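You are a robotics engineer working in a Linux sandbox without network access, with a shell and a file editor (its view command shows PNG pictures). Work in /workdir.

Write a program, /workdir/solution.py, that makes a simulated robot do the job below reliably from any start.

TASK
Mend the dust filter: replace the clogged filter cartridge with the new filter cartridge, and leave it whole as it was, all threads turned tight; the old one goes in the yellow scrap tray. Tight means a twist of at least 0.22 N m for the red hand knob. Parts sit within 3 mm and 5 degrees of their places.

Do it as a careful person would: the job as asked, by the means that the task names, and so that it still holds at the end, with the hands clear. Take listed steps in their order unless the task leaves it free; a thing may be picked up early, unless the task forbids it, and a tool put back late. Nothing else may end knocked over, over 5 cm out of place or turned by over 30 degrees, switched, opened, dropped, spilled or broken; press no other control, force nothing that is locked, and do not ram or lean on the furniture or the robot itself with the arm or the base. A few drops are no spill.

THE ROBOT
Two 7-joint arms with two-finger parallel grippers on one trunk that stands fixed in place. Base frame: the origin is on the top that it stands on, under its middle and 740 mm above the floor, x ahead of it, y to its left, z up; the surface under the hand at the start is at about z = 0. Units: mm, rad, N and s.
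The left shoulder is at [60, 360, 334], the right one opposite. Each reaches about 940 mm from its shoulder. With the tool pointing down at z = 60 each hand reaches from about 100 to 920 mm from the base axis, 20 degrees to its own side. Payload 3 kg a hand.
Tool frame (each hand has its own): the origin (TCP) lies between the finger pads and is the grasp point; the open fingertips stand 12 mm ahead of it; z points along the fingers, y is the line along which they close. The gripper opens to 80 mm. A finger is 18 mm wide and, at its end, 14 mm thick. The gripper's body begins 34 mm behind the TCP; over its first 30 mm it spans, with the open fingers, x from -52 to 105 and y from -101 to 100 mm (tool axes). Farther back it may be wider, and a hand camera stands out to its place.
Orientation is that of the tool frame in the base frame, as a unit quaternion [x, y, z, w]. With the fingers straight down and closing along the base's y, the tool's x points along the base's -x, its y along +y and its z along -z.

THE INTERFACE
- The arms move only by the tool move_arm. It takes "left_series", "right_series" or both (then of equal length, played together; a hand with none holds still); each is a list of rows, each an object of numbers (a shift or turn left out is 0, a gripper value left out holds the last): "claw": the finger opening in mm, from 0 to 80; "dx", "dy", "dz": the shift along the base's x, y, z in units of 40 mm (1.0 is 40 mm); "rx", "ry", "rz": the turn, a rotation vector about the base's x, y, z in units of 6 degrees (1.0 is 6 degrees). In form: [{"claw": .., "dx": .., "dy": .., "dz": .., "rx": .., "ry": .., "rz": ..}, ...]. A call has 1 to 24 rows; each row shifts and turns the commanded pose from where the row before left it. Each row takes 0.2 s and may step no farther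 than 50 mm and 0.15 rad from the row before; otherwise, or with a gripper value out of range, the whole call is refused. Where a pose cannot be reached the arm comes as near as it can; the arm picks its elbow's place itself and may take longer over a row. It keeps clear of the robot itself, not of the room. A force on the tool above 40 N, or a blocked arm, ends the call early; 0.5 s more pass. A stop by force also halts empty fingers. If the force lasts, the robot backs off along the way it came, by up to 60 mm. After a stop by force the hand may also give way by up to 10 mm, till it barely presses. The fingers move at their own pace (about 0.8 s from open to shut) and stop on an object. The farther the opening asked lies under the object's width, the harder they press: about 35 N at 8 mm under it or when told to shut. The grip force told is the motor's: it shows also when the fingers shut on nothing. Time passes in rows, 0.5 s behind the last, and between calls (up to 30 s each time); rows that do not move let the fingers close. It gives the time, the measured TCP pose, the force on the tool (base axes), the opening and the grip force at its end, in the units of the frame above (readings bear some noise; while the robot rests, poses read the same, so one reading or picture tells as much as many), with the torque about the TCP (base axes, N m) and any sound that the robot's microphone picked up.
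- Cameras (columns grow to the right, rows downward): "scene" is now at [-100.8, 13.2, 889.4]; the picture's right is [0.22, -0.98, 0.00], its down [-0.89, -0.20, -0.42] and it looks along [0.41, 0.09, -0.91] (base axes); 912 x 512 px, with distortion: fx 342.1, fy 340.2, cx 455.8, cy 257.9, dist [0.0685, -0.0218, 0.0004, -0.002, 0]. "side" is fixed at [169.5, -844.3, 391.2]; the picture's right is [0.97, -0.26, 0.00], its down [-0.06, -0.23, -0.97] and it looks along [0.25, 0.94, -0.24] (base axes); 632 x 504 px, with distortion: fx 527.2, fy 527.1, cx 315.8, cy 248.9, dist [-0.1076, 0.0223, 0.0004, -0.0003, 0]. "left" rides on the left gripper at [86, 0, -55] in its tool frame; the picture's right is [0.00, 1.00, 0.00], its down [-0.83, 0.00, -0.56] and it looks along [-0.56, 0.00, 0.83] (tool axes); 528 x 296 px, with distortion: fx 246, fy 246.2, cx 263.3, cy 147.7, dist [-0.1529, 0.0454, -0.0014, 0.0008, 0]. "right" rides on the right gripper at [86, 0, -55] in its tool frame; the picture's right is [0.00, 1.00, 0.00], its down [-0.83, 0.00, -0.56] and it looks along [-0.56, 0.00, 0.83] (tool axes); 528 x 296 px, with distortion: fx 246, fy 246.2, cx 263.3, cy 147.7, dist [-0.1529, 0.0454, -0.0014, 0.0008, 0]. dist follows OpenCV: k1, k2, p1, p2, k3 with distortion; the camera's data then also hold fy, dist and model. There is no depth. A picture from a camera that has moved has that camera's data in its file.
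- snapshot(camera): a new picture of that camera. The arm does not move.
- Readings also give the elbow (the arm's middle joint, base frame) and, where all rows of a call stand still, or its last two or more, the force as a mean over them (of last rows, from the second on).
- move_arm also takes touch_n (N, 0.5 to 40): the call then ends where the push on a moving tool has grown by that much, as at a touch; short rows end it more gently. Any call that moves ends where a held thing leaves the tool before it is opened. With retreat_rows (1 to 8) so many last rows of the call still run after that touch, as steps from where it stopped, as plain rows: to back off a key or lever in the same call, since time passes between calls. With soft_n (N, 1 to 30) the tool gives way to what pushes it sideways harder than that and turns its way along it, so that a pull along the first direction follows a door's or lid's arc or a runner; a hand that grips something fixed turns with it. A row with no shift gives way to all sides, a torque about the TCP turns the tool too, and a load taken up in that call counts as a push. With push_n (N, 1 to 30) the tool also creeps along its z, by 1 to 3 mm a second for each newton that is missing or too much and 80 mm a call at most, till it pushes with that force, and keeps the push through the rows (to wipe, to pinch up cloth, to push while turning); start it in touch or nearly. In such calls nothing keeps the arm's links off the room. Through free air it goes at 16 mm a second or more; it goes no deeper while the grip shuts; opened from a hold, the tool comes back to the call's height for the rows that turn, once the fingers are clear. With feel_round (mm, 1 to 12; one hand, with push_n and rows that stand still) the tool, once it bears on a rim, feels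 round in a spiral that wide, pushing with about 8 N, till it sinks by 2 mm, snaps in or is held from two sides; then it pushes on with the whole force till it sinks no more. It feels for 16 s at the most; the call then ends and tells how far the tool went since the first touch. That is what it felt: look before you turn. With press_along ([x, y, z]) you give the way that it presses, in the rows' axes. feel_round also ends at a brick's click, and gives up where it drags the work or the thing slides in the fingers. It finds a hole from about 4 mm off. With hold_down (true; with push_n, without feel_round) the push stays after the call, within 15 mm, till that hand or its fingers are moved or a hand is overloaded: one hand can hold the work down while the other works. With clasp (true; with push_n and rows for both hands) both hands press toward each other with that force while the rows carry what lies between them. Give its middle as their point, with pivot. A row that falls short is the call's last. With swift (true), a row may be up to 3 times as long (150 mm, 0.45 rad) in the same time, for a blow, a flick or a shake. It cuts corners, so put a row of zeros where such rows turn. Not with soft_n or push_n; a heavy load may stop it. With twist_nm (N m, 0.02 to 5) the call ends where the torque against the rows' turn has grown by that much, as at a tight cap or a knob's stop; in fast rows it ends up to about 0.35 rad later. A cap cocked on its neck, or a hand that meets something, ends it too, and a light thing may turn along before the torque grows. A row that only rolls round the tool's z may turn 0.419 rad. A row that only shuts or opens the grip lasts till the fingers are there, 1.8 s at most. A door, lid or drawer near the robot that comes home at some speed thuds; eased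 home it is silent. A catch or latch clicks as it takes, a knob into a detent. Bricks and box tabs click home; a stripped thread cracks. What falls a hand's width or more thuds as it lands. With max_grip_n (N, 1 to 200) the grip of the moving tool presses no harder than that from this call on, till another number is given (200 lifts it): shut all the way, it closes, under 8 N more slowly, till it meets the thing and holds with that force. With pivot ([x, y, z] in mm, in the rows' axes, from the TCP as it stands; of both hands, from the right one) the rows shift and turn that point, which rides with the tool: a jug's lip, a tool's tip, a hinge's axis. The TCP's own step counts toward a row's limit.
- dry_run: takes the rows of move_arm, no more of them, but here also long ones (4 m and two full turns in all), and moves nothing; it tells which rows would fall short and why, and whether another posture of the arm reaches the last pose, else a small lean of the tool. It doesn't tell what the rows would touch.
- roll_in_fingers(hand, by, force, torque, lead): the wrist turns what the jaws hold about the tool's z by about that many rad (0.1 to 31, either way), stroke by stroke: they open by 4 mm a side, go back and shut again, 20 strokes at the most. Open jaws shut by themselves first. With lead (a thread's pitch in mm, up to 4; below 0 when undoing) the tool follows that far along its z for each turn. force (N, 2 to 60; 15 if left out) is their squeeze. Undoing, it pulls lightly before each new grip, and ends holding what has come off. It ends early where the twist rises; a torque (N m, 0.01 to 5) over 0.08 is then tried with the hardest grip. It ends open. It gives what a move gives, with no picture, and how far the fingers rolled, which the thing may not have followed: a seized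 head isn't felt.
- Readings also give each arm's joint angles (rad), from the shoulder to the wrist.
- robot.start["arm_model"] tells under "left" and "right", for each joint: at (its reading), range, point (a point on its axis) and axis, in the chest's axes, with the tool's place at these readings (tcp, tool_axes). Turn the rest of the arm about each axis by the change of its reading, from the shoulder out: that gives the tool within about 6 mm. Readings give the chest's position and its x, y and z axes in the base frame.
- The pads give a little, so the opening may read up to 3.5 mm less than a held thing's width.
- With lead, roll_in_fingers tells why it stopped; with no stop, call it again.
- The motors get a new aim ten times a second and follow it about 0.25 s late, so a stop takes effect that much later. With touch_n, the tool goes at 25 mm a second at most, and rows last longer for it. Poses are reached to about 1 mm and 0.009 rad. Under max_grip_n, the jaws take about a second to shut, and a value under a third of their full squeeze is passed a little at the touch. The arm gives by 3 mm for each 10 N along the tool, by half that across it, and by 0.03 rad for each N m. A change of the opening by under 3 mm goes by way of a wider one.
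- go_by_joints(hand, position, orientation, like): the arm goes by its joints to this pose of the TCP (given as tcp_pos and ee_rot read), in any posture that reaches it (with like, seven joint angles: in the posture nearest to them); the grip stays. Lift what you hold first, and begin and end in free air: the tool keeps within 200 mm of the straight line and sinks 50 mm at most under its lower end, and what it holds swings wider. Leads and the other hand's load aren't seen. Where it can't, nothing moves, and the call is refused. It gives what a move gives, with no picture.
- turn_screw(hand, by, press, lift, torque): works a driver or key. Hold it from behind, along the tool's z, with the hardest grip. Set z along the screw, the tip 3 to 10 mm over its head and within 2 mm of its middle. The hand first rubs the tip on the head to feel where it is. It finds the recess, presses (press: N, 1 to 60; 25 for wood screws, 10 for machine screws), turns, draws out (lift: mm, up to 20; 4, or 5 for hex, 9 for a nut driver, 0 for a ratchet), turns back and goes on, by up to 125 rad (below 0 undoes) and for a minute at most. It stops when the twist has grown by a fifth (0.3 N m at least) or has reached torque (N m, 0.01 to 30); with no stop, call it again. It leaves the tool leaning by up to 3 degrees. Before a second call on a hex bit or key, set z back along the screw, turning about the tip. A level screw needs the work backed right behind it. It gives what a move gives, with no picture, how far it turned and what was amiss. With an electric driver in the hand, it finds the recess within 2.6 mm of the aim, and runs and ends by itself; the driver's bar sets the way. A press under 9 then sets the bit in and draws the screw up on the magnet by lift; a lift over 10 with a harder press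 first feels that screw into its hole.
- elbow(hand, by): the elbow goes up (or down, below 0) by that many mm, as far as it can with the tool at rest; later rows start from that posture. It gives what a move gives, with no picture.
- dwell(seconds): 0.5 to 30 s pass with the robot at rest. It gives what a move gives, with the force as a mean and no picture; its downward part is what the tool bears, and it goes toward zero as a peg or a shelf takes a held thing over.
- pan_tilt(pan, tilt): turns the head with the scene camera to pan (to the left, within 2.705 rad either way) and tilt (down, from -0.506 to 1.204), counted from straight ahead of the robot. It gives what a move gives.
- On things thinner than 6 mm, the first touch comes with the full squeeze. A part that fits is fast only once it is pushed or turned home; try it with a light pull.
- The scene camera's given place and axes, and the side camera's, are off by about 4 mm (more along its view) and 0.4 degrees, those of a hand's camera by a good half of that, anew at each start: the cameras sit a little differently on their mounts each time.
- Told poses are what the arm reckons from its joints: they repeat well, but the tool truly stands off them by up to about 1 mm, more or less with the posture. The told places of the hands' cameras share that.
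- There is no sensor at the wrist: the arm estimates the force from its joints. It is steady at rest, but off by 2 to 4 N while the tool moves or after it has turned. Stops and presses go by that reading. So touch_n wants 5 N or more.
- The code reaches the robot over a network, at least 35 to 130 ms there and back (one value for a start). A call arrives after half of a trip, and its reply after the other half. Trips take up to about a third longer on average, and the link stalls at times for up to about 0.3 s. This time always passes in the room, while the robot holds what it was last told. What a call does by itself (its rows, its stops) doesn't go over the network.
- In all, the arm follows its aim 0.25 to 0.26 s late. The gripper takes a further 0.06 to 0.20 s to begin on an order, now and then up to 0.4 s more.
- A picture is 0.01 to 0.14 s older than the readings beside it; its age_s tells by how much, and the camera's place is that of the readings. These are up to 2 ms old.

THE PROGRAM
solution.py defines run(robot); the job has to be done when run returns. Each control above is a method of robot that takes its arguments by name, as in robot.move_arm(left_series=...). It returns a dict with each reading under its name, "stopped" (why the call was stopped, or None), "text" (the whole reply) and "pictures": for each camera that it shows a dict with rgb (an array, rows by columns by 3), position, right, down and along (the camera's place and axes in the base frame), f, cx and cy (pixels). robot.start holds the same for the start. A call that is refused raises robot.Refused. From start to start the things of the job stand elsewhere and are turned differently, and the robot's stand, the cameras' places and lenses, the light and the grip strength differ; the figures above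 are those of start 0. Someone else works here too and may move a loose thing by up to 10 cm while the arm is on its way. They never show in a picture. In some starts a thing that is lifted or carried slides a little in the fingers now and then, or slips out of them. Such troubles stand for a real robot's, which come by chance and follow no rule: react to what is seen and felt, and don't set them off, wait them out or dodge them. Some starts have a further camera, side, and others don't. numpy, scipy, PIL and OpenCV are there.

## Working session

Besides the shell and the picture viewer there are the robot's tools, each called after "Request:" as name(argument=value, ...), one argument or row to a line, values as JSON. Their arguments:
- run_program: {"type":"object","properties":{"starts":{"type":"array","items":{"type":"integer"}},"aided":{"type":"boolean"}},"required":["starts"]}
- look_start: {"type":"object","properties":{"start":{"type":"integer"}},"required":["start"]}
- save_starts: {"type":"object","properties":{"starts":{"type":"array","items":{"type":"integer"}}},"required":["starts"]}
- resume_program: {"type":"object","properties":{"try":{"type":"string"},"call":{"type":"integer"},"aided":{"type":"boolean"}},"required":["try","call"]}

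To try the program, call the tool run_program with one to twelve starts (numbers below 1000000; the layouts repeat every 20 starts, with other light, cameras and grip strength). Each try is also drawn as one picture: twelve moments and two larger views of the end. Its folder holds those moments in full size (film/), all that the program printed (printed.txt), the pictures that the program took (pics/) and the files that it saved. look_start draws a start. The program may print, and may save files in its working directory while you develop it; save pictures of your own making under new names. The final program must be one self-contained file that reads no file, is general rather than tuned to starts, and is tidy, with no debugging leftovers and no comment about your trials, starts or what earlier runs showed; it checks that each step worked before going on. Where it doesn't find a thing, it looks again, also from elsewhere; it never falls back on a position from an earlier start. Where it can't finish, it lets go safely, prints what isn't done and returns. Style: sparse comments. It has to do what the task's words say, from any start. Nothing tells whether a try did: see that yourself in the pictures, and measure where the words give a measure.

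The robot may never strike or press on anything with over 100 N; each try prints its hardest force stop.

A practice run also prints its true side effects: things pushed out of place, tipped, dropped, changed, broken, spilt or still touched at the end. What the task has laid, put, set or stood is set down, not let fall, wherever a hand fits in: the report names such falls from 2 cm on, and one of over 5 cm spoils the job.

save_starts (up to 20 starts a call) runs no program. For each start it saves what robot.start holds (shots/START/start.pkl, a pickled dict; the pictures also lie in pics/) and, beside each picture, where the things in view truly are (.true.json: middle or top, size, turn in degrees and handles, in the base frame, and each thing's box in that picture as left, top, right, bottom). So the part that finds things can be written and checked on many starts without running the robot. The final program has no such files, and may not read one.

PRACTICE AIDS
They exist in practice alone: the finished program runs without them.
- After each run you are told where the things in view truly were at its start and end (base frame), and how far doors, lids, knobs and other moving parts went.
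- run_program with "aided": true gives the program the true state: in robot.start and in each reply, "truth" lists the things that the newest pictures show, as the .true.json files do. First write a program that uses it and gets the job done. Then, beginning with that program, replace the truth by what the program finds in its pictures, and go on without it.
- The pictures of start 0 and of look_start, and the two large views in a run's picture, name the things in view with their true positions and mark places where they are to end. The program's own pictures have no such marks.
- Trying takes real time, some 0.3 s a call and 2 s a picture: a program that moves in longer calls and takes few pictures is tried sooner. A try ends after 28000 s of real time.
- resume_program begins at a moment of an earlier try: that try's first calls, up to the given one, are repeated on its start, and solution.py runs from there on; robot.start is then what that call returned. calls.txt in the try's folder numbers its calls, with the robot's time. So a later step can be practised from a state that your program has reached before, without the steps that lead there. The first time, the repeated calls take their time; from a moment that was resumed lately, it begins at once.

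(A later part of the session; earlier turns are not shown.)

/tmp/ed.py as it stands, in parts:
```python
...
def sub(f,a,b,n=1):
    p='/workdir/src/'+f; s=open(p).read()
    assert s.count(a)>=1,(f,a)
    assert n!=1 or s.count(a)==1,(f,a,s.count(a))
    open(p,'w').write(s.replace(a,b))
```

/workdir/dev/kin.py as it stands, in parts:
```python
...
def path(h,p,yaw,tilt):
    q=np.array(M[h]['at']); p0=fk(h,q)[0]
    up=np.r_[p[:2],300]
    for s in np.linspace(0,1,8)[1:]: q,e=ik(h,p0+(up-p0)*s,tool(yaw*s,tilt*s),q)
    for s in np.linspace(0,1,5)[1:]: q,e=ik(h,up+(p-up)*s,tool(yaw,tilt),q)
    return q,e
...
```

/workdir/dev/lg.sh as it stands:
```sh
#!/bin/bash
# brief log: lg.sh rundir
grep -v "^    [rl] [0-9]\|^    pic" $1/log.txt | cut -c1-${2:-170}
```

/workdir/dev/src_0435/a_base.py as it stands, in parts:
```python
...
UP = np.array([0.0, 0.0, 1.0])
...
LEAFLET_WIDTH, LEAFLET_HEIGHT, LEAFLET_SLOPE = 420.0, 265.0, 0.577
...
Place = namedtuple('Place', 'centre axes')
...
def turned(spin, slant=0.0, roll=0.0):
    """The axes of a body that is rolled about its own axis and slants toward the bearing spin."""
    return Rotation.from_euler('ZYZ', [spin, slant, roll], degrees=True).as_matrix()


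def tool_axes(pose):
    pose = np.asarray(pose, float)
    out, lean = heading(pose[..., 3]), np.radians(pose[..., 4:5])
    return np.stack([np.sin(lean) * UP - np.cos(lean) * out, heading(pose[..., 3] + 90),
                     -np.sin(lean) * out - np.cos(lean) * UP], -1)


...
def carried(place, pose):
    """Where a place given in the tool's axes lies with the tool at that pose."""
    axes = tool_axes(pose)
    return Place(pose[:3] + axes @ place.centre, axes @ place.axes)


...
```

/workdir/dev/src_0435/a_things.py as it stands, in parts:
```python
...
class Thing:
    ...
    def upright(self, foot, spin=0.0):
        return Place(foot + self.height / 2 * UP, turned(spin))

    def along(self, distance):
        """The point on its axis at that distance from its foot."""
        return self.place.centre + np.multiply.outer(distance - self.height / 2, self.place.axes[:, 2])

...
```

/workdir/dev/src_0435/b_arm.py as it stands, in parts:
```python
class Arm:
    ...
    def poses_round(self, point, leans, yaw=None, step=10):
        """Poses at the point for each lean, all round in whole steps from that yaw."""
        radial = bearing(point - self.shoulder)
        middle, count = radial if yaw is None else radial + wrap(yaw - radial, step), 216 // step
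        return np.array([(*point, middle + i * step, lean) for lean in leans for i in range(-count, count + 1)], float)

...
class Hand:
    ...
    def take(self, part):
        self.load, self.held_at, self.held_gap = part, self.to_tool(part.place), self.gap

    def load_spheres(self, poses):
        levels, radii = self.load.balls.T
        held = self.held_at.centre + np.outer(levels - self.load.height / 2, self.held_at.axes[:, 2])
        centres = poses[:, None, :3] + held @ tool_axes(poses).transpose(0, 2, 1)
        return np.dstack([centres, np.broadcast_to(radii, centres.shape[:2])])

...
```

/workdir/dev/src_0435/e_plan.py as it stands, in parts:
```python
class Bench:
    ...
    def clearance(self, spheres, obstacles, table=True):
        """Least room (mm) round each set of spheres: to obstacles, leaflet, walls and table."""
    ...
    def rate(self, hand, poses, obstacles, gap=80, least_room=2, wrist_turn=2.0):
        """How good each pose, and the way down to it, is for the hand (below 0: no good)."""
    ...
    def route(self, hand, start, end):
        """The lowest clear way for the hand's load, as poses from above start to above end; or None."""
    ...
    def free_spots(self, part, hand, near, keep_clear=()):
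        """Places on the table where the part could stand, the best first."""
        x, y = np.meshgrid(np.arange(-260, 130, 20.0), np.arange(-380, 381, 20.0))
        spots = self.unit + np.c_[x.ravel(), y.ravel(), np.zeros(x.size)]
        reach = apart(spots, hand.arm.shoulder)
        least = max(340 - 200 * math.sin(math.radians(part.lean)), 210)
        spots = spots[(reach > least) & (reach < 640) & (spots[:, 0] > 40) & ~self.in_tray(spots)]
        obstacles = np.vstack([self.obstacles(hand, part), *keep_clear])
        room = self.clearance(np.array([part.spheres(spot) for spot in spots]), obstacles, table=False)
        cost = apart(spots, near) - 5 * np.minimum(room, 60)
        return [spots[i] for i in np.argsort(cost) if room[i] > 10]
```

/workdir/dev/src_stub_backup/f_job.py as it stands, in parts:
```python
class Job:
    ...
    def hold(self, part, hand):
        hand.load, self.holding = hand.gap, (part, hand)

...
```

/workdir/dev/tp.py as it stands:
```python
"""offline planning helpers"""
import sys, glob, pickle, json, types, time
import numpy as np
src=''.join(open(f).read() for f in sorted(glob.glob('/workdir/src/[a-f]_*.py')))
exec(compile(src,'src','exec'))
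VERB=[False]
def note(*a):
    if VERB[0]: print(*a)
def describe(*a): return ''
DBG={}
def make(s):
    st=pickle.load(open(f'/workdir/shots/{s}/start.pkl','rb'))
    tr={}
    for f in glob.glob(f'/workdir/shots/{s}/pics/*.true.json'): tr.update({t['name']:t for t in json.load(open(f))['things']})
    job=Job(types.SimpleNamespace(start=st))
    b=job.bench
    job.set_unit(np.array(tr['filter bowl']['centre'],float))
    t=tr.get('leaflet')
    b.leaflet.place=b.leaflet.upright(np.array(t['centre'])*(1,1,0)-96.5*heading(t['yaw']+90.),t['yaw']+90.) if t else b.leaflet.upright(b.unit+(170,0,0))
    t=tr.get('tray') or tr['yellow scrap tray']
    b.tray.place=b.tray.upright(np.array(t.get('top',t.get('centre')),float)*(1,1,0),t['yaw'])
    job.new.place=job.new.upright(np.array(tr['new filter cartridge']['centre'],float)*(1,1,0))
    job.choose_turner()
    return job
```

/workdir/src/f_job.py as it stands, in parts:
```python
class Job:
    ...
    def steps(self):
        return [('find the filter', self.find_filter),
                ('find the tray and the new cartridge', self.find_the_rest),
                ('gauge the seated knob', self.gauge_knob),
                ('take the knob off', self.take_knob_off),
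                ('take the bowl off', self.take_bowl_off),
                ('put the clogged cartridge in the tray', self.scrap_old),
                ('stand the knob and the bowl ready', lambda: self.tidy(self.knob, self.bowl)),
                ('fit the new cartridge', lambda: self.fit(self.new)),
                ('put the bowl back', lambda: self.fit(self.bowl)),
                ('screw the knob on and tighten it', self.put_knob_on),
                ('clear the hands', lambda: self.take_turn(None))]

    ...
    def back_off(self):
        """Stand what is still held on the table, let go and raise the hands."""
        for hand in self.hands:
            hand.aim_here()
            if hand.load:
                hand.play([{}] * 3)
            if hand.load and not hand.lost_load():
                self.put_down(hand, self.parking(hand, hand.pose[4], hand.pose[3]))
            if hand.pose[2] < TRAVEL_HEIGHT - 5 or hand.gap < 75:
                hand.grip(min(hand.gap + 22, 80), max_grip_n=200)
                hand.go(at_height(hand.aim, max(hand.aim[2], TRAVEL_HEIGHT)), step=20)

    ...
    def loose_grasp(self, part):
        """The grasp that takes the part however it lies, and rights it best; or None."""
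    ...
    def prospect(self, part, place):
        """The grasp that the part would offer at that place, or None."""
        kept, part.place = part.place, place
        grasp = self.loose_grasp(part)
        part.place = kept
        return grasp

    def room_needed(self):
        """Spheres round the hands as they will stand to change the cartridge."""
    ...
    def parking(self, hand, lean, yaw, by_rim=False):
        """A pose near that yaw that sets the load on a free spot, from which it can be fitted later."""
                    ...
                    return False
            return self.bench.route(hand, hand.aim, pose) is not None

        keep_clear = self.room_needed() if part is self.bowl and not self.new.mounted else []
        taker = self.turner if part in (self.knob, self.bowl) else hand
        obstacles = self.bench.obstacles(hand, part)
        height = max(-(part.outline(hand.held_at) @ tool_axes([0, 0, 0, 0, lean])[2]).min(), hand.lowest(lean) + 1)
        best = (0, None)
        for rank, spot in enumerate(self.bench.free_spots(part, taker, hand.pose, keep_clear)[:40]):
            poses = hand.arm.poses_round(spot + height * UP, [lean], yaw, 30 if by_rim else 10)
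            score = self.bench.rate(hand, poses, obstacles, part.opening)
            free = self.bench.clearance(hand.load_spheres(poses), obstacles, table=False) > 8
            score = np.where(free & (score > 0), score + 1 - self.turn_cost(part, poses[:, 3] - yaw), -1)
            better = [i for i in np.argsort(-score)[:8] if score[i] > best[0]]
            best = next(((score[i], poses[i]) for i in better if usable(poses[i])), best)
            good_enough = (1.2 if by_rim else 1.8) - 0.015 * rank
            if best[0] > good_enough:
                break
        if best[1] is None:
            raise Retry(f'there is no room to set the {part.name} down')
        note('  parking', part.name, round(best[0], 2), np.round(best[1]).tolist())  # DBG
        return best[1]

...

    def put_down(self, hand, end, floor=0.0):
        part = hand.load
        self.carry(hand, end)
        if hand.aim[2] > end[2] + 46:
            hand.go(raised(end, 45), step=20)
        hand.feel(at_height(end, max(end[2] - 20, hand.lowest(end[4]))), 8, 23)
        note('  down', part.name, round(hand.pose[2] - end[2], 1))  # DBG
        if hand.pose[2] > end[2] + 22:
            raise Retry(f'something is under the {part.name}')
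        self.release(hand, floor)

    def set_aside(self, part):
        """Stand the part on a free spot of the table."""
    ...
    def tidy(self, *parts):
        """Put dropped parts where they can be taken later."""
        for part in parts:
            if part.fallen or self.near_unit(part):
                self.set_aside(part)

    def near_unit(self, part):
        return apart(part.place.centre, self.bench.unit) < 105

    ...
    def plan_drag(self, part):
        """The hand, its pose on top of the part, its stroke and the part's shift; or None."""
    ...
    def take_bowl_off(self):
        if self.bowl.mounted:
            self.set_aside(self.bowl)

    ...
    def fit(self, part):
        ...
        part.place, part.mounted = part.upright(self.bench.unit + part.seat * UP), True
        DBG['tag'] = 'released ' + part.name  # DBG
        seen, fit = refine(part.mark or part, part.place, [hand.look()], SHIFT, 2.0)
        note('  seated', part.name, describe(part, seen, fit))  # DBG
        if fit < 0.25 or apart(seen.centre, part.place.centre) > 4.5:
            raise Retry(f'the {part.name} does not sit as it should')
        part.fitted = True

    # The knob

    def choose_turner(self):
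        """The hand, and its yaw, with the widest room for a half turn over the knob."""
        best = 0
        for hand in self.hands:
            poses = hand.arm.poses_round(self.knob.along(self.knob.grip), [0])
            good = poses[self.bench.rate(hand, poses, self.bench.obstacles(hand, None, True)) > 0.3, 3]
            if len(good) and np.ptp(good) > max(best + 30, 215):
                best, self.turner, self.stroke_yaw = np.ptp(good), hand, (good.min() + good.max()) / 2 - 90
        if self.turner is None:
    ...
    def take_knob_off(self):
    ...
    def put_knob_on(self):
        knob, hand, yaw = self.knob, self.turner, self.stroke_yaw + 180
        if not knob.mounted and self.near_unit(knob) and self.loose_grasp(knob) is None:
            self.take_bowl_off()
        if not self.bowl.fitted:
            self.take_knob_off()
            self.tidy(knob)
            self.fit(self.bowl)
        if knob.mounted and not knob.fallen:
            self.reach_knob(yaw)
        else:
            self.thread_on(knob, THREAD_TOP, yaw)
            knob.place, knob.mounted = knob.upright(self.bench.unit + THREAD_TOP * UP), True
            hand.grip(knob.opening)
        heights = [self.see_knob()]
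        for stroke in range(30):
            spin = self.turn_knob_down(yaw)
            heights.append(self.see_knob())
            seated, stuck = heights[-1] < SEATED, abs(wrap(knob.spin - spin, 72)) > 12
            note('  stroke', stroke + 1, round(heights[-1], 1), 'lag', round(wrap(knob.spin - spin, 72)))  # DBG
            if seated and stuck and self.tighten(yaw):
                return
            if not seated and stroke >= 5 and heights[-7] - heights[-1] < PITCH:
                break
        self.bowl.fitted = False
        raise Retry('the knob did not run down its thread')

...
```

View /workdir/runs/034_start98/film.png

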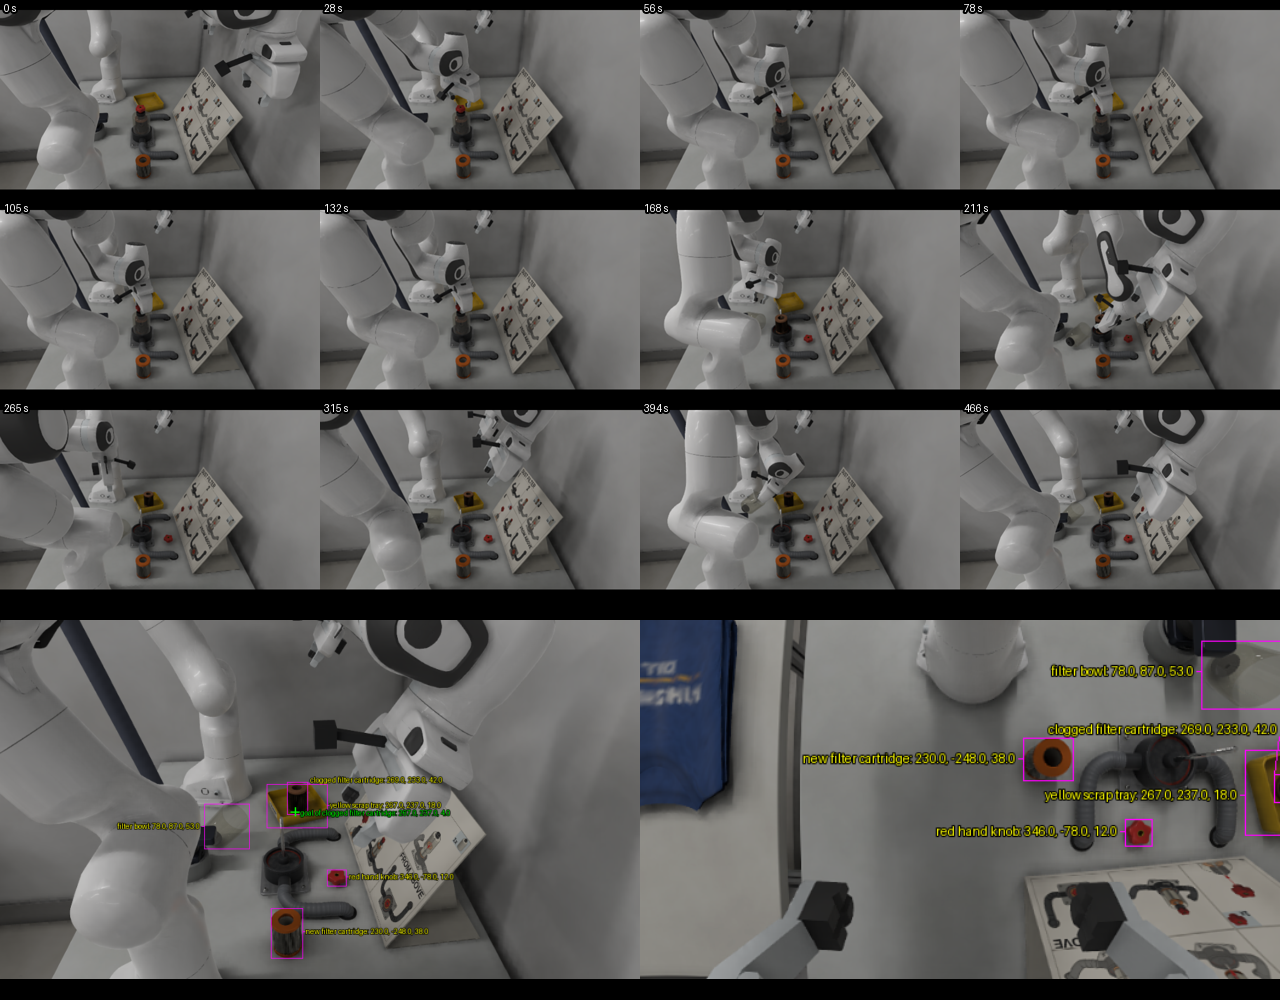

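```bash
cd /workdir && grep -n "stopped in" runs/034_start94/log.txt | grep -v "changed by as much" | cut -c1-260; grep -n -B8 -A6 "RETRY" runs/034_start94/log.txt | cut -c1-220; cat runs/034_start94/calls.txt | grep -n -i "40\b\|force" | head; grep -n "loose bowl -0.36" -A14 runs/034_start98/log.txt | cut -c1-200
```

```text
181:    r 240.6 [358.2, -332.7, 155.0, 20.4, 29.7] e [81.5, -244.9, -140.0, 0.4, -0.3] F [-0.2, 1.4, 0.5] T 0.07 g 0.0 q [0.1, -0.1, 0.0, 2.7, -0.1, 1.1, -0.1]  stopped in row 3 (right hand): the held thing left the tool; the commanded pose is now the 
368:    r 440.9 [276.7, -86.6, 164.9, 175.0, -0.1] e [0.0, 1.2, 0.7, 0.4, -0.1] F [-1.7, -3.4, 3.1] T 0.09 g 39.9 q [0.9, -0.3, -0.0, 2.9, -0.0, 0.5, -2.2] {'max_grip_n': 200} stopped in row 1 (right hand): the force on the tool passed its limit at 40 N (the r
174-  pinpoint bowl [357.3, -347.8, 54.0] slant 0 spin 25 fit 0.62 ERR [0.3, -0.8, 0.0] tilt 0 dspin -28
175-    r 233.3 [357.2, -347.6, 179.8, 20.4, 29.8] e [-0.1, 0.2, 0.1, 0.4, -0.2] F [-0.1, -0.5, 2.0] T -0.24 g 61.4 q [0.1, -0.2, -0.0, 2.7, -0.1, 1.2, -0.2]   
176-    r 236.8 [357.0, -348.1, 108.1, 20.4, 29.8] e [-0.3, -0.3, 0.1, 0.4, -0.2] F [-0.9, 1.7, 1.0] T 0.07 g 61.4 q [0.1, 0.0, -0.0, 2.7, -0.2, 0.9, -0.1] {'touch_n': 10}  
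177-    r 238.4 [357.0, -348.0, 108.2, 20.4, 29.8] e [-0.3, -0.2, 0.2, 0.4, -0.2] F [-0.7, 1.6, 1.3] T 0.1 g 38.9 q [0.1, 0.0, -0.0, 2.7, -0.2, 0.9, -0.1] {'max_grip_n': 200}  
178-    pic 20 right held bowl
179-  load bowl [357.8, -347.7, 50.7] slant 0 spin 25 fit 0.67 ERR [0.8, 0.3, -3.3] tilt 0 dspin -28 [-2.1 -0.1  2.6]
180-    r 239.6 [356.8, -347.9, 143.9, 20.4, 29.8] e [-0.5, -0.1, 0.9, 0.4, -0.2] F [0.1, 1.1, 0.3] T 0.06 g 29.0 q [0.1, -0.1, -0.0, 2.7, -0.1, 1.0, -0.1]   
181-    r 240.6 [358.2, -332.7, 155.0, 20.4, 29.7] e [81.5, -244.9, -140.0, 0.4, -0.3] F [-0.2, 1.4, 0.5] T 0.07 g 0.0 q [0.1, -0.1, 0.0, 2.7, -0.1, 1.1, -0.1]  stopped in row 3 (right hand): the held thing left the tool
182:RETRY the bowl slipped out of the fingers 240.6 26.8
183-    r 241.8 [358.1, -333.0, 154.7, 20.4, 29.7] e [-0.1, -0.3, -0.3, 0.0, 0.0] F [-0.3, 1.0, 0.7] T 0.07 g 0.0 q [0.1, -0.1, 0.0, 2.7, -0.1, 1.1, -0.1]   
184-    r 243.0 [358.1, -333.0, 154.7, 20.4, 29.7] e [0.0, 0.0, 0.0, 0.0, 0.0] F [-0.5, 0.7, 0.6] T 0.09 g 22.1 q [0.1, -0.1, 0.0, 2.7, -0.1, 1.1, -0.1] {'max_grip_n': 200}  
185-    r 245.1 [358.2, -333.3, 300.3, 20.4, 29.7] e [0.1, -0.3, 0.3, 0.0, 0.0] F [-0.6, 0.3, 0.6] T -0.02 g 22.1 q [0.1, -0.4, 0.0, 2.5, -0.1, 1.5, -0.2]   
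186-    r 246.6 [330.2, -200.6, 400.5, -0.0, 33.8] e [0.0, 0.0, 0.0, 0.0, 0.0] F [0.4, 2.0, 1.6] T -0.05 g 22.1 q [0.4, -0.4, 0.0, 2.3, 0.2, 1.8, 0.4] {'swing': [-0.0, -0.0, 0.0, -0.0, 0.0, 0.0, -0.0]}  
187-    r 248.2 [330.2, -199.4, 399.5, -0.1, 34.0] e [0.2, 0.6, -0.5, -0.1, -0.0] F [-0.2, 1.1, 2.1] T -0.04 g 79.5 q [0.4, -0.4, 0.0, 2.3, 0.2, 1.8, 0.4]   
188-    pic 21 right survey
40:40 58.4 s move_arm
67:67 140.8 s move_arm
125:125 240.6 s move_arm
140:140 259.3 s move_arm
240:240 409.8 s move_arm
263:263 440.9 s move_arm
252:  loose bowl -0.36 right [128.0, 118.0, 44.0, -10.0, 46.0] 7 46
253-    r 346.8 [159.7, 111.9, 111.5, -10.3, 46.3] e [-0.1, -0.3, 0.1, -0.6, 0.3] F [-0.8, 0.4, -0.8] T -0.12 g 61.9 q [1.1, 0.4, 0.1, 2.3, 0.9, 1.0, 0.6]   
254-    r 348.8 [159.3, 111.9, 75.1, -10.3, 46.3] e [-0.5, -0.3, -0.2, -0.6, 0.3] F [1.1, 0.2, -1.8] T 0.2 g 61.9 q [1.1, 0.4, 0.1, 2.2, 1.0, 1.0, 0.5] {'touch_n': 10}  
255-    r 351.1 [128.0, 117.0, 44.5, -10.3, 46.3] e [0.2, -0.7, 0.5, -0.6, 0.3] F [0.2, 0.7, 2.9] T -0.09 g 61.9 q [1.1, 0.5, 0.1, 2.2, 1.1, 0.9, 0.5] {'touch_n': 10}  
256-    r 351.9 [127.9, 117.1, 44.5, -10.3, 46.3] e [0.1, -0.9, 0.8, -0.6, 0.3] F [0.3, 0.5, 3.0] T -0.04 g 61.9 q [1.1, 0.5, 0.1, 2.2, 1.1, 0.9, 0.5]   
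257-    r 352.7 [127.8, 118.3, 43.6, -10.3, 46.3] e [0.1, 0.0, 0.1, -0.6, 0.3] F [-1.0, 2.1, 1.4] T 0.1 g 61.9 q [1.1, 0.5, 0.1, 2.2, 1.1, 0.9, 0.5]   
258-    r 353.5 [127.8, 118.3, 43.7, -10.3, 46.3] e [0.0, 0.4, 0.0, -0.6, 0.3] F [-0.5, 2.1, 1.5] T 0.09 g 61.9 q [1.1, 0.5, 0.1, 2.2, 1.1, 0.9, 0.5]   
259-    r 354.3 [127.8, 117.2, 43.7, -10.3, 46.3] e [0.0, -0.4, -0.1, -0.6, 0.3] F [-3.5, 1.5, 0.7] T -0.21 g 61.9 q [1.1, 0.5, 0.1, 2.2, 1.1, 0.9, 0.5]   
260-    r 355.6 [127.7, 117.4, 43.3, -9.9, 46.2] e [-0.1, -0.2, -0.5, -0.2, 0.2] F [-2.9, 0.3, 0.3] T -0.19 g 4.9 q [1.1, 0.5, 0.1, 2.2, 1.0, 0.9, 0.5] {'max_grip_n': 200}  
261-  plan clogged cartridge 1.33 ('left', [268.0, 233.0, 68.0, -40.0, 55.0], [266.0, 236.0, 68.0, -40.0, 55.0])
262-  plan new cartridge 3.33 ('right', [229.0, -250.0, 64.0, 20.0, 55.0], [226.0, -38.0, 104.0, 20.0, 55.0])
263-RETRY there is no room to set the bowl down 355.6 339.4
264-    r 358.8 [127.8, 117.4, 43.4, -9.9, 46.2] e [0.1, 0.0, 0.1, 0.0, 0.0] F [-2.3, -0.2, 0.4] T -0.23 g 4.9 q [1.1, 0.5, 0.1, 2.2, 1.0, 0.9, 0.5]   
265-  plan clogged cartridge 1.33 ('left', [268.0, 233.0, 68.0, -40.0, 55.0], [266.0, 236.0, 68.0, -40.0, 55.0])
266-  plan new cartridge 3.33 ('right', [229.0, -250.0, 64.0, 20.0, 55.0], [226.0, -38.0, 104.0, 20.0, 55.0])
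```

```bash
cd /workdir && sed -n 355,392p runs/034_start94/log.txt | cut -c1-330; echo; dev/lg.sh runs/034_start91 170 | grep -B8 -A12 "RETRY"| grep -v "  plan"
```

```text
    r 430.9 [276.1, -87.5, 162.6, 179.7, -0.1] e [-0.6, 0.3, -1.5, 0.3, -0.1] F [-0.2, -0.2, -1.0] T 0.08 g 63.0 q [0.9, -0.3, -0.0, 2.9, -0.0, 0.5, -2.2]   
    pic 45 right stroke knob
  knob [276.7, -87.8, 158.1] slant 0 spin 36 fit 0.54 ERR [-0.3, 0.2, -1.9] tilt 0 dspin -1
  stroke 12 0.3 lag 1
    r 431.9 [276.3, -88.0, 163.8, 180.3, -0.1] e [-0.4, -0.2, -0.5, -0.0, -0.1] F [0.5, -0.4, -1.4] T -0.03 g 63.0 q [0.9, -0.3, -0.0, 2.9, -0.0, 0.5, -2.2]   
    r 433.6 [276.3, -88.3, 163.7, 180.3, -0.1] e [-0.4, -0.5, -0.6, -0.0, -0.1] F [-0.1, 0.2, -1.2] T 0.06 g 42.2 q [0.9, -0.3, -0.0, 2.9, -0.0, 0.5, -2.2] {'max_grip_n': 12}  
    r 435.2 [277.4, -84.9, 163.7, 108.4, -0.3] e [0.7, 2.9, 0.8, 108.0, -0.3] F [2.1, 2.2, 1.8] T -0.35 g 40.3 q [0.8, -0.3, 0.2, 2.9, 0.1, 0.5, -1.1] {'touch_n': 18} stopped in row 5 (right hand): the force on the tool changed by as much as was asked; the  
    r 436.1 [277.4, -84.9, 163.7, 108.8, -0.4] e [0.0, 0.0, 0.0, 0.4, -0.1] F [0.1, -0.4, 1.2] T -0.03 g 63.4 q [0.8, -0.3, 0.2, 2.9, 0.1, 0.5, -1.1]   
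    r 438.7 [276.5, -88.7, 164.2, 180.9, -0.2] e [-0.2, -0.9, 0.5, 0.5, -0.2] F [-0.4, -0.7, -0.9] T 0.02 g 63.4 q [0.9, -0.3, -0.0, 2.9, -0.0, 0.5, -2.3]   
    pic 46 right stroke knob
  knob [276.7, -87.8, 157.9] slant 0 spin 12 fit 0.57 ERR [-0.3, 0.6, -2.1] tilt 0 dspin 0
  stroke 13 0.2 lag -24
    r 439.9 [276.5, -88.7, 164.2, 175.0, -0.2] e [-0.2, -0.9, -0.0, 0.4, -0.2] F [0.0, -2.0, 1.0] T 0.09 g 63.4 q [0.9, -0.3, -0.0, 2.9, -0.0, 0.5, -2.2]   
    r 440.9 [276.7, -86.6, 164.9, 175.0, -0.1] e [0.0, 1.2, 0.7, 0.4, -0.1] F [-1.7, -3.4, 3.1] T 0.09 g 39.9 q [0.9, -0.3, -0.0, 2.9, -0.0, 0.5, -2.2] {'max_grip_n': 200} stopped in row 1 (right hand): the force on the tool passed its limit at 40 N (the reading 
    r 442.1 [276.8, -86.6, 164.8, 173.9, -0.1] e [0.1, 0.0, -0.1, 1.0, 0.0] F [-0.1, -4.0, 5.7] T 0.38 g 39.9 q [0.9, -0.3, -0.0, 2.9, -0.0, 0.5, -2.1]   
    r 443.3 [276.8, -86.6, 164.8, 172.2, -0.1] e [0.1, 0.0, -0.1, 1.2, -0.0] F [0.5, 0.4, 1.1] T 0.41 g 39.9 q [0.9, -0.3, -0.0, 2.9, -0.0, 0.5, -2.1]   
    r 444.4 [277.0, -86.6, 164.7, 170.0, 0.0] e [0.3, 0.0, -0.2, 1.1, 0.1] F [1.0, -2.2, 2.2] T 0.42 g 39.9 q [0.9, -0.3, -0.0, 2.9, -0.0, 0.5, -2.1]   
    r 445.6 [277.0, -86.6, 164.5, 168.2, -0.1] e [0.3, 0.0, -0.4, 1.2, -0.0] F [-2.1, -4.5, 2.9] T 0.73 g 39.9 q [0.9, -0.3, -0.0, 2.9, 0.0, 0.5, -2.0]   
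    r 447.4 [277.1, -86.6, 164.5, 168.3, -0.1] e [0.4, 0.0, -0.4, 1.3, -0.0] F [0.3, -1.2, -0.8] T 0.0 g 62.7 q [0.9, -0.3, -0.0, 2.9, 0.0, 0.5, -2.0]   
  tighten 0.73 0.09 0.0
    r 448.8 [277.0, -87.3, 164.3, 192.9, 0.0] e [0.3, 0.5, 0.1, 0.3, 0.0] F [0.9, -0.7, 0.9] T 0.06 g 62.7 q [1.0, -0.3, -0.1, 2.9, -0.0, 0.5, -2.4]   
    pic 47 right stroke knob
  knob [276.7, -87.8, 157.7] slant 0 spin 78 fit 0.52 ERR [-0.2, -0.3, -2.3] tilt 0 dspin 0
STEP clear the hands 448.8
    r 450.4 [276.4, -88.3, 299.4, 192.6, 0.0] e [-0.3, -0.5, -0.6, 0.0, 0.0] F [0.3, -1.3, -0.3] T 0.03 g 62.7 q [1.0, -0.6, -0.1, 2.7, -0.0, 1.0, -2.4]   
    r 454.3 [329.9, -380.3, 399.9, 0.1, 34.0] e [0.0, 0.0, 0.0, 0.0, 0.0] F [1.3, 2.2, 5.7] T -0.57 g 62.7 q [-0.0, -0.5, -0.0, 2.4, -0.0, 1.9, -0.0] {'swing': [0.0, 0.0, -0.0, 0.0, -0.0, -0.0, 0.0]}  
    r 455.3 [329.9, -379.1, 399.8, 0.2, 34.0] e [-0.1, 0.9, -0.2, 0.2, -0.0] F [0.8, 1.2, 5.7] T -0.71 g 79.9 q [-0.0, -0.5, -0.0, 2.4, -0.0, 1.9, -0.0]   

  locate bowl [166.7, -56.5, 54.0] slant 0 spin 19 fit 0.65 ERR [-0.3, 0.5, 0.0] tilt 0 dspin 33
  pinpoint bowl [167.0, -56.2, 54.0] slant 0 spin 19 fit 0.65 ERR [-0.0, 0.8, 0.0] tilt 0 dspin 33
  load bowl [166.4, -56.2, 55.0] slant 0 spin 19 fit 0.63 ERR [-0.6, 0.8, 1.0] tilt 0 dspin 33 [ 0.8  0.4 -0.7]
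  load bowl [327.2, -36.5, 242.0] slant 0 spin 19 fit 0.58 ERR [0.2, 0.5, 1.0] tilt 0 dspin 33 [ 0.2  0.4 -0.6]
  seat bowl 4.8
  load bowl [326.9, -36.2, 94.5] slant 0 spin 19 fit 0.61 ERR [-0.1, 0.8, 0.5] tilt 0 dspin 32 [-2.3  0.7  3.6]
  felt round bowl [-0.4 -1.7  4.9  0.4 -0.1]
RETRY the bowl did not go home 257.8 202.2
  parking bowl 1.86 [167.0, -57.0, 108.0, 50.0, 30.0]
  down bowl 4.3
  sighted bowl [165.4, -55.7, 54.0] slant 0 spin 32 fit 0.43 ERR [-2.6, 1.3, 0.0] tilt 0 dspin -26
  stance bowl [168.0, -55.2, 54.0] slant 0 spin 39 fit 0.59 ERR [-0.0, 1.8, 0.0] tilt 0 dspin -19
  askew bowl [168.0, -55.2, 54.0] slant 0 spin 40 fit 0.59 ERR [-0.0, 1.8, 0.0] tilt 0 dspin -18
  locate bowl [167.0, -55.8, 54.0] slant 0 spin 46 fit 0.65 ERR [-1.0, 1.2, 0.0] tilt 0 dspin -12
  pinpoint bowl [167.1, -55.6, 54.0] slant 0 spin 46 fit 0.65 ERR [-0.9, 1.4, 0.0] tilt 0 dspin -12
  load bowl [166.8, -55.2, 54.9] slant 0 spin 46 fit 0.63 ERR [-0.2, 0.8, 0.9] tilt 0 dspin -12 [ 0.4  0.5 -0.8]
  load bowl [327.4, -35.0, 241.7] slant 0 spin 46 fit 0.57 ERR [-0.6, 1.0, 0.7] tilt 0 dspin -12 [-0.2  0.6 -0.3]
```

```bash
cd /workdir && cat > /tmp/q5.py <<'EOF'
import sys; sys.path.insert(0,'/workdir/dev')
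from tp import *
import tp; tp.VERB[0]=True
job=make(18); b=job.bench; u=b.unit; b.leaflet_width=LEAFLET_WIDTH
k=job.knob; k.mounted=False; k.place=k.upright(np.array([346,-78,0.]))
job.old.mounted=False; job.old.place=job.old.upright(b.tray.along(4))
w=job.bowl; w.mounted=False
for c,sp in (((112.3,-39.9,40),-113),((74.9,88.4,40),170)):
    w.place=Place(np.array(c,float),turned(sp,90))
    g=job.loose_grasp(w); print(g.hand.name,np.round(g.pose),g.hold,g.end_lean)
    h=g.hand; h.aim=g.pose.copy(); h.pose=g.pose.copy(); h.axes=tool_axes(g.pose); h.gap=4; h.take(w)
    spots=b.free_spots(w,job.turner,h.pose,job.room_needed()); print(len(spots),np.round(np.array(spots)[:,:2]).astype(int).tolist()[::4])
    spots=b.free_spots(w,job.turner,h.pose); print(len(spots))
    obstacles=b.obstacles(h,w); t=time.time()
    for spot in spots[::4]:
        poses=h.arm.poses_round(spot+43*UP,[g.end_lean],g.pose[3],30)
        sc=b.rate(h,poses,obstacles,62); free=b.clearance(h.load_spheres(poses),obstacles,table=False)>8
        r=[]
        for p in poses[(sc>0)&free]:
            then=job.prospect(w,carried(h.held_at,p))
            if then and not then.hold.side: r.append((int(p[3]),b.route(h,h.aim,p) is not None))
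        if r: print(np.round(spot[:2]),r)
    print(time.time()-t)
    h.load=None
EOF
python3 /tmp/q5.py
```

```text
right [96. 18. 44. 67. 46.] Hold(level=7, way=-1, widest=45, leans=(-35, 60), side=38, rest=90) 45.999999999999986
  plan clogged cartridge 1.43 ('left', [267.0, 237.0, 68.0, -40.0, 55.0], [267.0, 237.0, 68.0, -40.0, 55.0])
  plan new cartridge 3.33 ('right', [230.0, -248.0, 64.0, 20.0, 55.0], [227.0, -38.0, 104.0, 20.0, 55.0])
66 [[107, 122], [67, 162], [87, 122], [67, 122], [87, 182], [67, -118], [107, 182], [147, 82], [87, -98], [87, 82], [67, -98], [127, 182], [47, -98], [147, 162], [347, 22], [347, -398], [327, -378]]
83
[ 307. -418.] [(66, True)]
[ 327. -358.] [(66, True), (96, True)]
[ 347. -378.] [(66, True), (96, True)]
[ 347. -338.] [(66, True), (96, True)]
2.846367359161377
right [128. 118.  44. -10.  46.] Hold(level=7, way=-1, widest=45, leans=(-35, 60), side=38, rest=90) 45.999999999999986
  plan clogged cartridge 1.43 ('left', [267.0, 237.0, 68.0, -40.0, 55.0], [267.0, 237.0, 68.0, -40.0, 55.0])
  plan new cartridge 3.33 ('right', [230.0, -248.0, 64.0, 20.0, 55.0], [227.0, -38.0, 104.0, 20.0, 55.0])
66 [[107, 122], [67, 142], [87, 122], [107, 102], [127, 82], [47, 182], [47, 122], [67, 102], [147, 142], [127, 202], [107, 62], [127, 222], [107, -118], [67, -98], [347, 22], [347, -398], [327, -378]]
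83
[ 307. -398.] [(50, True), (80, True)]
[ 307. -418.] [(50, True), (80, True)]
[ 347. -418.] [(50, True), (80, True)]
[ 347. -378.] [(50, True), (80, True)]
[ 347. -338.] [(-100, True), (80, True)]
3.8797152042388916
```

```bash
cd /workdir && cat > /tmp/e10.py <<'EOF'
import sys; sys.path.insert(0,'dev')
from ed import sub
sub('f_job.py', "hand.pose, keep_clear)[:40]):", "hand.pose, keep_clear)):")
sub('f_job.py', """            if best[0] > good_enough:
""", """            if best[0] > max(good_enough, 0):
""")
sub('e_plan.py', "np.meshgrid(np.arange(-260, 130, 20.0), np.arange(-380, 381, 20.0))", "np.meshgrid(np.arange(-260, 210, 20.0), np.arange(-440, 441, 20.0))")
sub('f_job.py', """    def put_down(self, hand, end, floor=0.0):
""", """    def put_down(self, hand, end, floor=0.0, on_anything=False):
""")
sub('f_job.py', """        if hand.pose[2] > end[2] + 22:
            raise""", """        if hand.pose[2] > end[2] + 22 and not on_anything:
            hand.barred.append(end)
            raise""")
sub('f_job.py', "self.put_down(hand, self.parking(hand, hand.pose[4], hand.pose[3]))", "self.put_down(hand, self.parking(hand, hand.pose[4], hand.pose[3]), on_anything=True)")
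EOF
python3 /tmp/e10.py; (python3 dev/p11.py 0 10 > /tmp/a.txt & python3 dev/p11.py 10 20 > /tmp/b.txt; wait); cat /tmp/a.txt /tmp/b.txt; dev/lg.sh runs/034_start93 150 | grep -v "  plan\|stroke\|  knob \[\|pinpoint" | sed -n 14,70p
```

```text
0 knob [207. 112.  99.] 1.82 pick r 54 30 park [167. -68.  54.] 1.8 old 2.36 new 3.76 refit 50 50 3.62 net 0 1s
1 knob [407. 152.  91.] 1.67 pick r 54 30 park [167. -68.  54.] 1.8 old 2.25 new 2.36 refit 50 50 3.62 net 0 1s
2 knob [187. 142. 108.] 1.59 pick r 54 30 park [127.  62.  54.] 1.84 old 2.38 new 2.82 refit 50 50 4.2 net 0 2s
3 knob [337. 152.  96.] 1.74 pick r 54 30 park [157.  -8.  54.] 1.88 old 1.78 new 2.62 refit 60 60 3.62 net 0 1s
4 knob [ 417. -228.  105.] 1.64 pick r 54 30 park [157. -48.  54.] 1.68 old 1.83 new 3.63 refit 40 40 3.64 net 0 1s
5 knob [207.  12. 181.] 1.65 pick r 54 30 park [167. -88.  54.] 1.69 old 2.18 new 2.91 refit 60 60 3.31 net 0 1s
6 knob [197.  82. -19.] 1.69 pick r 54 30 park [157. -98.  54.] 1.59 old 2.32 new 3.31 refit 70 70 3.04 net 0 2s
7 knob [207.  -8. 101.] 1.58 pick r 54 30 park [ 187. -108.   54.] 1.63 old 2.11 new 4.55 refit 60 60 3.1 net 0 1s
8 knob [207.  12.  55.] 1.7 pick r -18 30 park [167. 132. -18.] 1.98 old 2.31 new 3.54 refit -20 -20 3.98 net 0 1s
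9 knob [187.  12.  39.] 1.56 pick r 54 30 park [ 207. -108.   54.] 1.75 old 2.35 new 3.81 refit 60 60 3.49 net 0 1s
10 knob [167. 142. 108.] 1.3 pick r 54 30 park [127.  62.  54.] 1.84 old 2.17 new 1.22 refit 50 50 4.2 net 0 2s
11 knob [207.  62.  95.] 1.92 pick r 54 30 park [167. -58.  54.] 1.86 old 2.31 new 3.6 refit 50 50 3.81 net 0 1s
12 knob [187.  -8. 121.] 1.52 pick r 54 30 park [ 367. -348.   54.] 1.7 old 2.22 new 1.88 refit 10 10 3.87 net 0 1s
13 knob [207.  12. 181.] 1.65 pick r 54 30 park [167. -88.  54.] 1.69 old 2.19 new 2.88 refit 60 60 3.31 net 0 1s
14 knob [337. 152.  96.] 1.74 pick r 54 30 park [ 357. -328.   54.] 1.66 old 2.0 new 2.3 refit 20 20 3.53 net 0 1s
15 knob [207. 112.  99.] 1.82 pick r 54 30 park [167. -88.  54.] 1.69 old 2.35 new 4.53 refit 60 60 3.31 net 0 1s
16 knob [207. 112.  99.] 1.82 pick r 54 30 park [187. -28.  54.] 1.79 old 2.51 new 3.43 refit 30 30 4.22 net 0 1s
17 knob [207. 112.  99.] 1.82 pick r 54 30 park [187. -28.  54.] 1.79 old 2.3 new 2.59 refit 30 30 4.22 net 0 1s
18 knob [347. -58. 138.] 1.6 pick r 54 30 park [127.  62.  54.] 1.84 old 2.19 new 3.33 refit 50 50 4.2 net 0 2s
19 knob [187.  12.  39.] 1.56 pick r 54 30 park [ 207. -108.   54.] 1.75 old 2.3 new 4.49 refit 60 60 3.49 net 0 1s
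  gauge -0.3
STEP take the knob off 45.7
  parking knob 1.61 [207.0, -8.0, 16.0, 103.0, 0.0]
RETRY the knob slipped out of the fingers 141.7 22.4
  sighted knob [107.5, -24.1, 16.0] slant 43 spin -174 fit 0.73 ERR [-0.5, -0.1, -0.5] tilt 49 dspin 9
  stance knob [106.7, -23.2, 16.0] slant 43 spin -174 fit 0.81 ERR [-1.3, 0.8, -0.5] tilt 49 dspin 9
  askew knob [107.0, -23.5, 16.5] slant 51 spin -170 fit 0.90 ERR [-1.0, 0.5, -0.0] tilt 49 dspin 13
STEP take the bowl off 171.6
  locate bowl [326.4, -88.1, 94.0] slant 0 spin 6 fit 0.50 ERR [-0.6, -0.1, 0.0] tilt 0 dspin 24
  loose bowl 1.01 right [326.0, -88.0, 148.0, 54.0, 30.0] 108 30
  parking bowl 1.89 [207.0, -8.0, 108.0, 54.0, 30.0]
RETRY the bowl slipped out of the fingers 193.2 156.6
  sighted bowl [229.9, -144.2, 53.0] slant 139 spin 99 fit 0.25 ERR [-0.1, -1.2, 0.5] tilt 133 dspin 13
  stance bowl [229.5, -142.7, 53.0] slant 138 spin 100 fit 0.31 ERR [-0.5, 0.3, 0.5] tilt 133 dspin 14
  askew bowl [229.1, -142.9, 50.4] slant 134 spin 110 fit 0.38 ERR [-0.9, 0.1, -2.1] tilt 133 dspin 24
STEP put the clogged cartridge in the tray 214.3
  locate clogged cartridge [326.8, -87.0, 77.5] slant 0 spin 6 fit 0.89 ERR [-0.2, 1.0, 0.0] tilt 0 dspin 24
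  down clogged cartridge 0.2
  locate clogged cartridge [233.5, 181.6, 41.5] slant 0 spin -23 fit 0.78 ERR [-0.5, 0.6, 0.0] tilt 0 dspin 21
  tray [232.8, 179.5, 17.5] slant 0 spin 96 fit 0.63 ERR [0.8, 0.5, 0.0] tilt 0 dspin 35
STEP stand the knob and the bowl ready 248.0
  locate knob [106.6, -24.1, 16.5] slant 51 spin -171 fit 0.90 ERR [-1.4, -0.1, -0.0] tilt 49 dspin 12
  loose knob -3.15 right [104.0, -22.0, 19.0, 49.0, 46.0] 16 45
  parking knob 1.54 [167.0, -28.0, 18.0, 59.0, 45.0]
  down knob 0.5
  stance knob [169.7, -28.3, 16.4] slant 51 spin -160 fit 0.91 ERR [-0.3, 0.7, -0.1] tilt 49 dspin 13
  askew knob [169.6, -28.3, 16.5] slant 50 spin -161 fit 0.91 ERR [-0.4, 0.7, 0.0] tilt 49 dspin 12
RETRY the knob does not stand upright yet 287.8 253.4
  sighted knob [169.2, -28.7, 16.0] slant 44 spin -164 fit 0.74 ERR [-0.8, 0.3, -0.5] tilt 49 dspin 9
  stance knob [169.0, -28.0, 16.0] slant 44 spin -164 fit 0.83 ERR [-1.0, 1.0, -0.5] tilt 49 dspin 9
  askew knob [169.4, -28.2, 16.4] slant 50 spin -161 fit 0.92 ERR [-0.6, 0.8, -0.1] tilt 49 dspin 12
  locate knob [169.3, -28.5, 16.4] slant 50 spin -161 fit 0.90 ERR [-0.7, 0.5, -0.1] tilt 49 dspin 12
  loose knob -0.06 right [167.0, -27.0, 19.0, 168.0, 16.0] 16 -22
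  parking knob 1.37 [147.0, 12.0, 18.0, 148.0, -22.0]
  down knob 0.3
  stance knob [148.2, 7.0, 12.0] slant 0 spin -119 fit 0.88 ERR [-0.1, 0.2, 0.0] tilt 0 dspin 0
  askew knob [148.0, 7.0, 13.5] slant 2 spin -119 fit 0.91 ERR [-0.3, 0.3, 1.5] tilt 0 dspin 0
  locate bowl [229.3, -143.9, 50.4] slant 134 spin 111 fit 0.35 ERR [-0.7, -0.9, -2.1] tilt 133 dspin 25
  loose bowl -0.8 right [185.0, -119.0, 87.0, 103.0, 30.0] 7 60
  parking bowl 1.83 [287.0, -448.0, 60.0, 43.0, 60.0]
  down bowl -2.8
  stance bowl [327.2, -455.3, 53.0] slant 139 spin 50 fit 0.45 ERR [0.2, -1.3, 0.0] tilt 139 dspin -32
  askew bowl [327.3, -455.0, 52.1] slant 138 spin 54 fit 0.46 ERR [0.3, -1.0, -0.9] tilt 139 dspin -28
RETRY the bowl does not stand upright yet 396.9 303.1
  sighted bowl [325.9, -454.2, 53.0] slant 139 spin 50 fit 0.33 ERR [-1.1, -0.2, 0.0] tilt 139 dspin -32
  stance bowl [327.2, -454.8, 53.0] slant 139 spin 50 fit 0.47 ERR [0.2, -0.8, 0.0] tilt 139 dspin -32
  askew bowl [327.1, -454.9, 52.5] slant 139 spin 52 fit 0.47 ERR [0.1, -0.9, -0.5] tilt 139 dspin -30
  locate bowl [327.4, -454.4, 53.0] slant 139 spin 50 fit 0.42 ERR [0.4, -0.4, 0.0] tilt 139 dspin -32
  loose bowl -0.53 right [376.0, -455.0, 92.0, 50.0, 16.0] 7 60
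  parking bowl 2.15 [367.0, -448.0, 48.0, 50.0, 60.0]
  down bowl 0.9
  stance bowl [294.2, -447.1, 40.0] slant 90 spin -109 fit 0.53 ERR [0.2, -1.1, 0.0] tilt 90 dspin 2
  askew bowl [294.0, -446.9, 39.0] slant 89 spin 154 fit 0.54 ERR [0.0, -0.9, -1.0] tilt 90 dspin -21
RETRY the bowl does not stand upright yet 476.8 417.6
  sighted bowl [293.0, -446.5, 40.0] slant 89 spin -114 fit 0.46 ERR [-1.0, -0.5, 0.0] tilt 90 dspin -2
  stance bowl [294.0, -447.0, 40.0] slant 89 spin -114 fit 0.53 ERR [-0.0, -1.0, 0.0] tilt 90 dspin -2
  askew bowl [293.9, -447.0, 39.4] slant 89 spin 148 fit 0.54 ERR [-0.1, -1.0, -0.6] tilt 90 dspin -27
```

```bash
cd /workdir && cat > /tmp/e11.py <<'EOF'
import sys; sys.path.insert(0,'dev')
from ed import sub
sub('f_job.py', """('stand the knob and the bowl ready', lambda: self.tidy(self.knob, self.bowl)),""", """('clear the way', lambda: self.tidy(self.knob, self.bowl)),""")
sub('f_job.py', """('put the bowl back', lambda: self.fit(self.bowl)),""", """('put the bowl back', self.put_bowl_back),""")
sub('f_job.py', '''        """Put dropped parts where they can be taken later."""
        for part in parts:
            if part.fallen or self.near_unit(part):
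''', '''        """Stand up dropped parts, as far as they are in the way or easy to get at."""
        for part in parts:
            if self.near_unit(part) or part.fallen and self.loose_grasp(part):
''')
sub('f_job.py', '''    # The knob

''', '''    def put_bowl_back(self):
        self.take_knob_off()
        self.tidy(self.knob)
        self.fit(self.bowl)

    # The knob

''')
sub('f_job.py', '''        if not knob.mounted and self.near_unit(knob) and self.loose_grasp(knob) is None:
            self.take_bowl_off()
        if not self.bowl.fitted:
            self.take_knob_off()
            self.tidy(knob)
            self.fit(self.bowl)
''', '''        if not (knob.mounted or self.loose_grasp(knob)) and (self.near_unit(knob) or not self.plan_drag(knob)):
            self.take_bowl_off()
            self.set_aside(knob)
        if not self.bowl.fitted:
            self.put_bowl_back()
''')
EOF
python3 /tmp/e11.py; python3 dev/build.py dev solution.py dev/inj2.py; cat dev/inj2.py
```

```text
DBG['dropped'] = {}
def inject(job, hand, way):
    part = hand.load
    at_unit = min(apart(p, job.bench.unit) for p in (way[0], way[-1])) < 12
    key = (part.name, apart(way[0], job.bench.unit) < 12)
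    if not at_unit or key in DBG['dropped']: return
    DBG['dropped'][key] = 1
    rng = np.random.default_rng(int(abs(job.robot.start['right_tcp_pos'][0] * 10 + job.robot.start['left_tcp_pos'][1] * 1000 + job.hands[0].camera_error[0] * 1e5)) + len(DBG['dropped']))
    if rng.uniform() > CHANCE: return
    rows = [row for goal in way[1:] for row in hand.rows(goal)]
    k = int(rng.integers(0, len(rows)))
    rows[k]['claw'] = 80.0
    hand.play(rows[:k + 4])
    note('INJECT drop', part.name, np.round(way[min(k + 1, len(way) - 1)]), np.round(job.bench.unit))
    hand.play([{'claw': 0.0}])
    hand.gap = 0.0
    raise Retry(f'the {part.name} slipped out of the fingers (injected)')
CHANCE = 0.5
```

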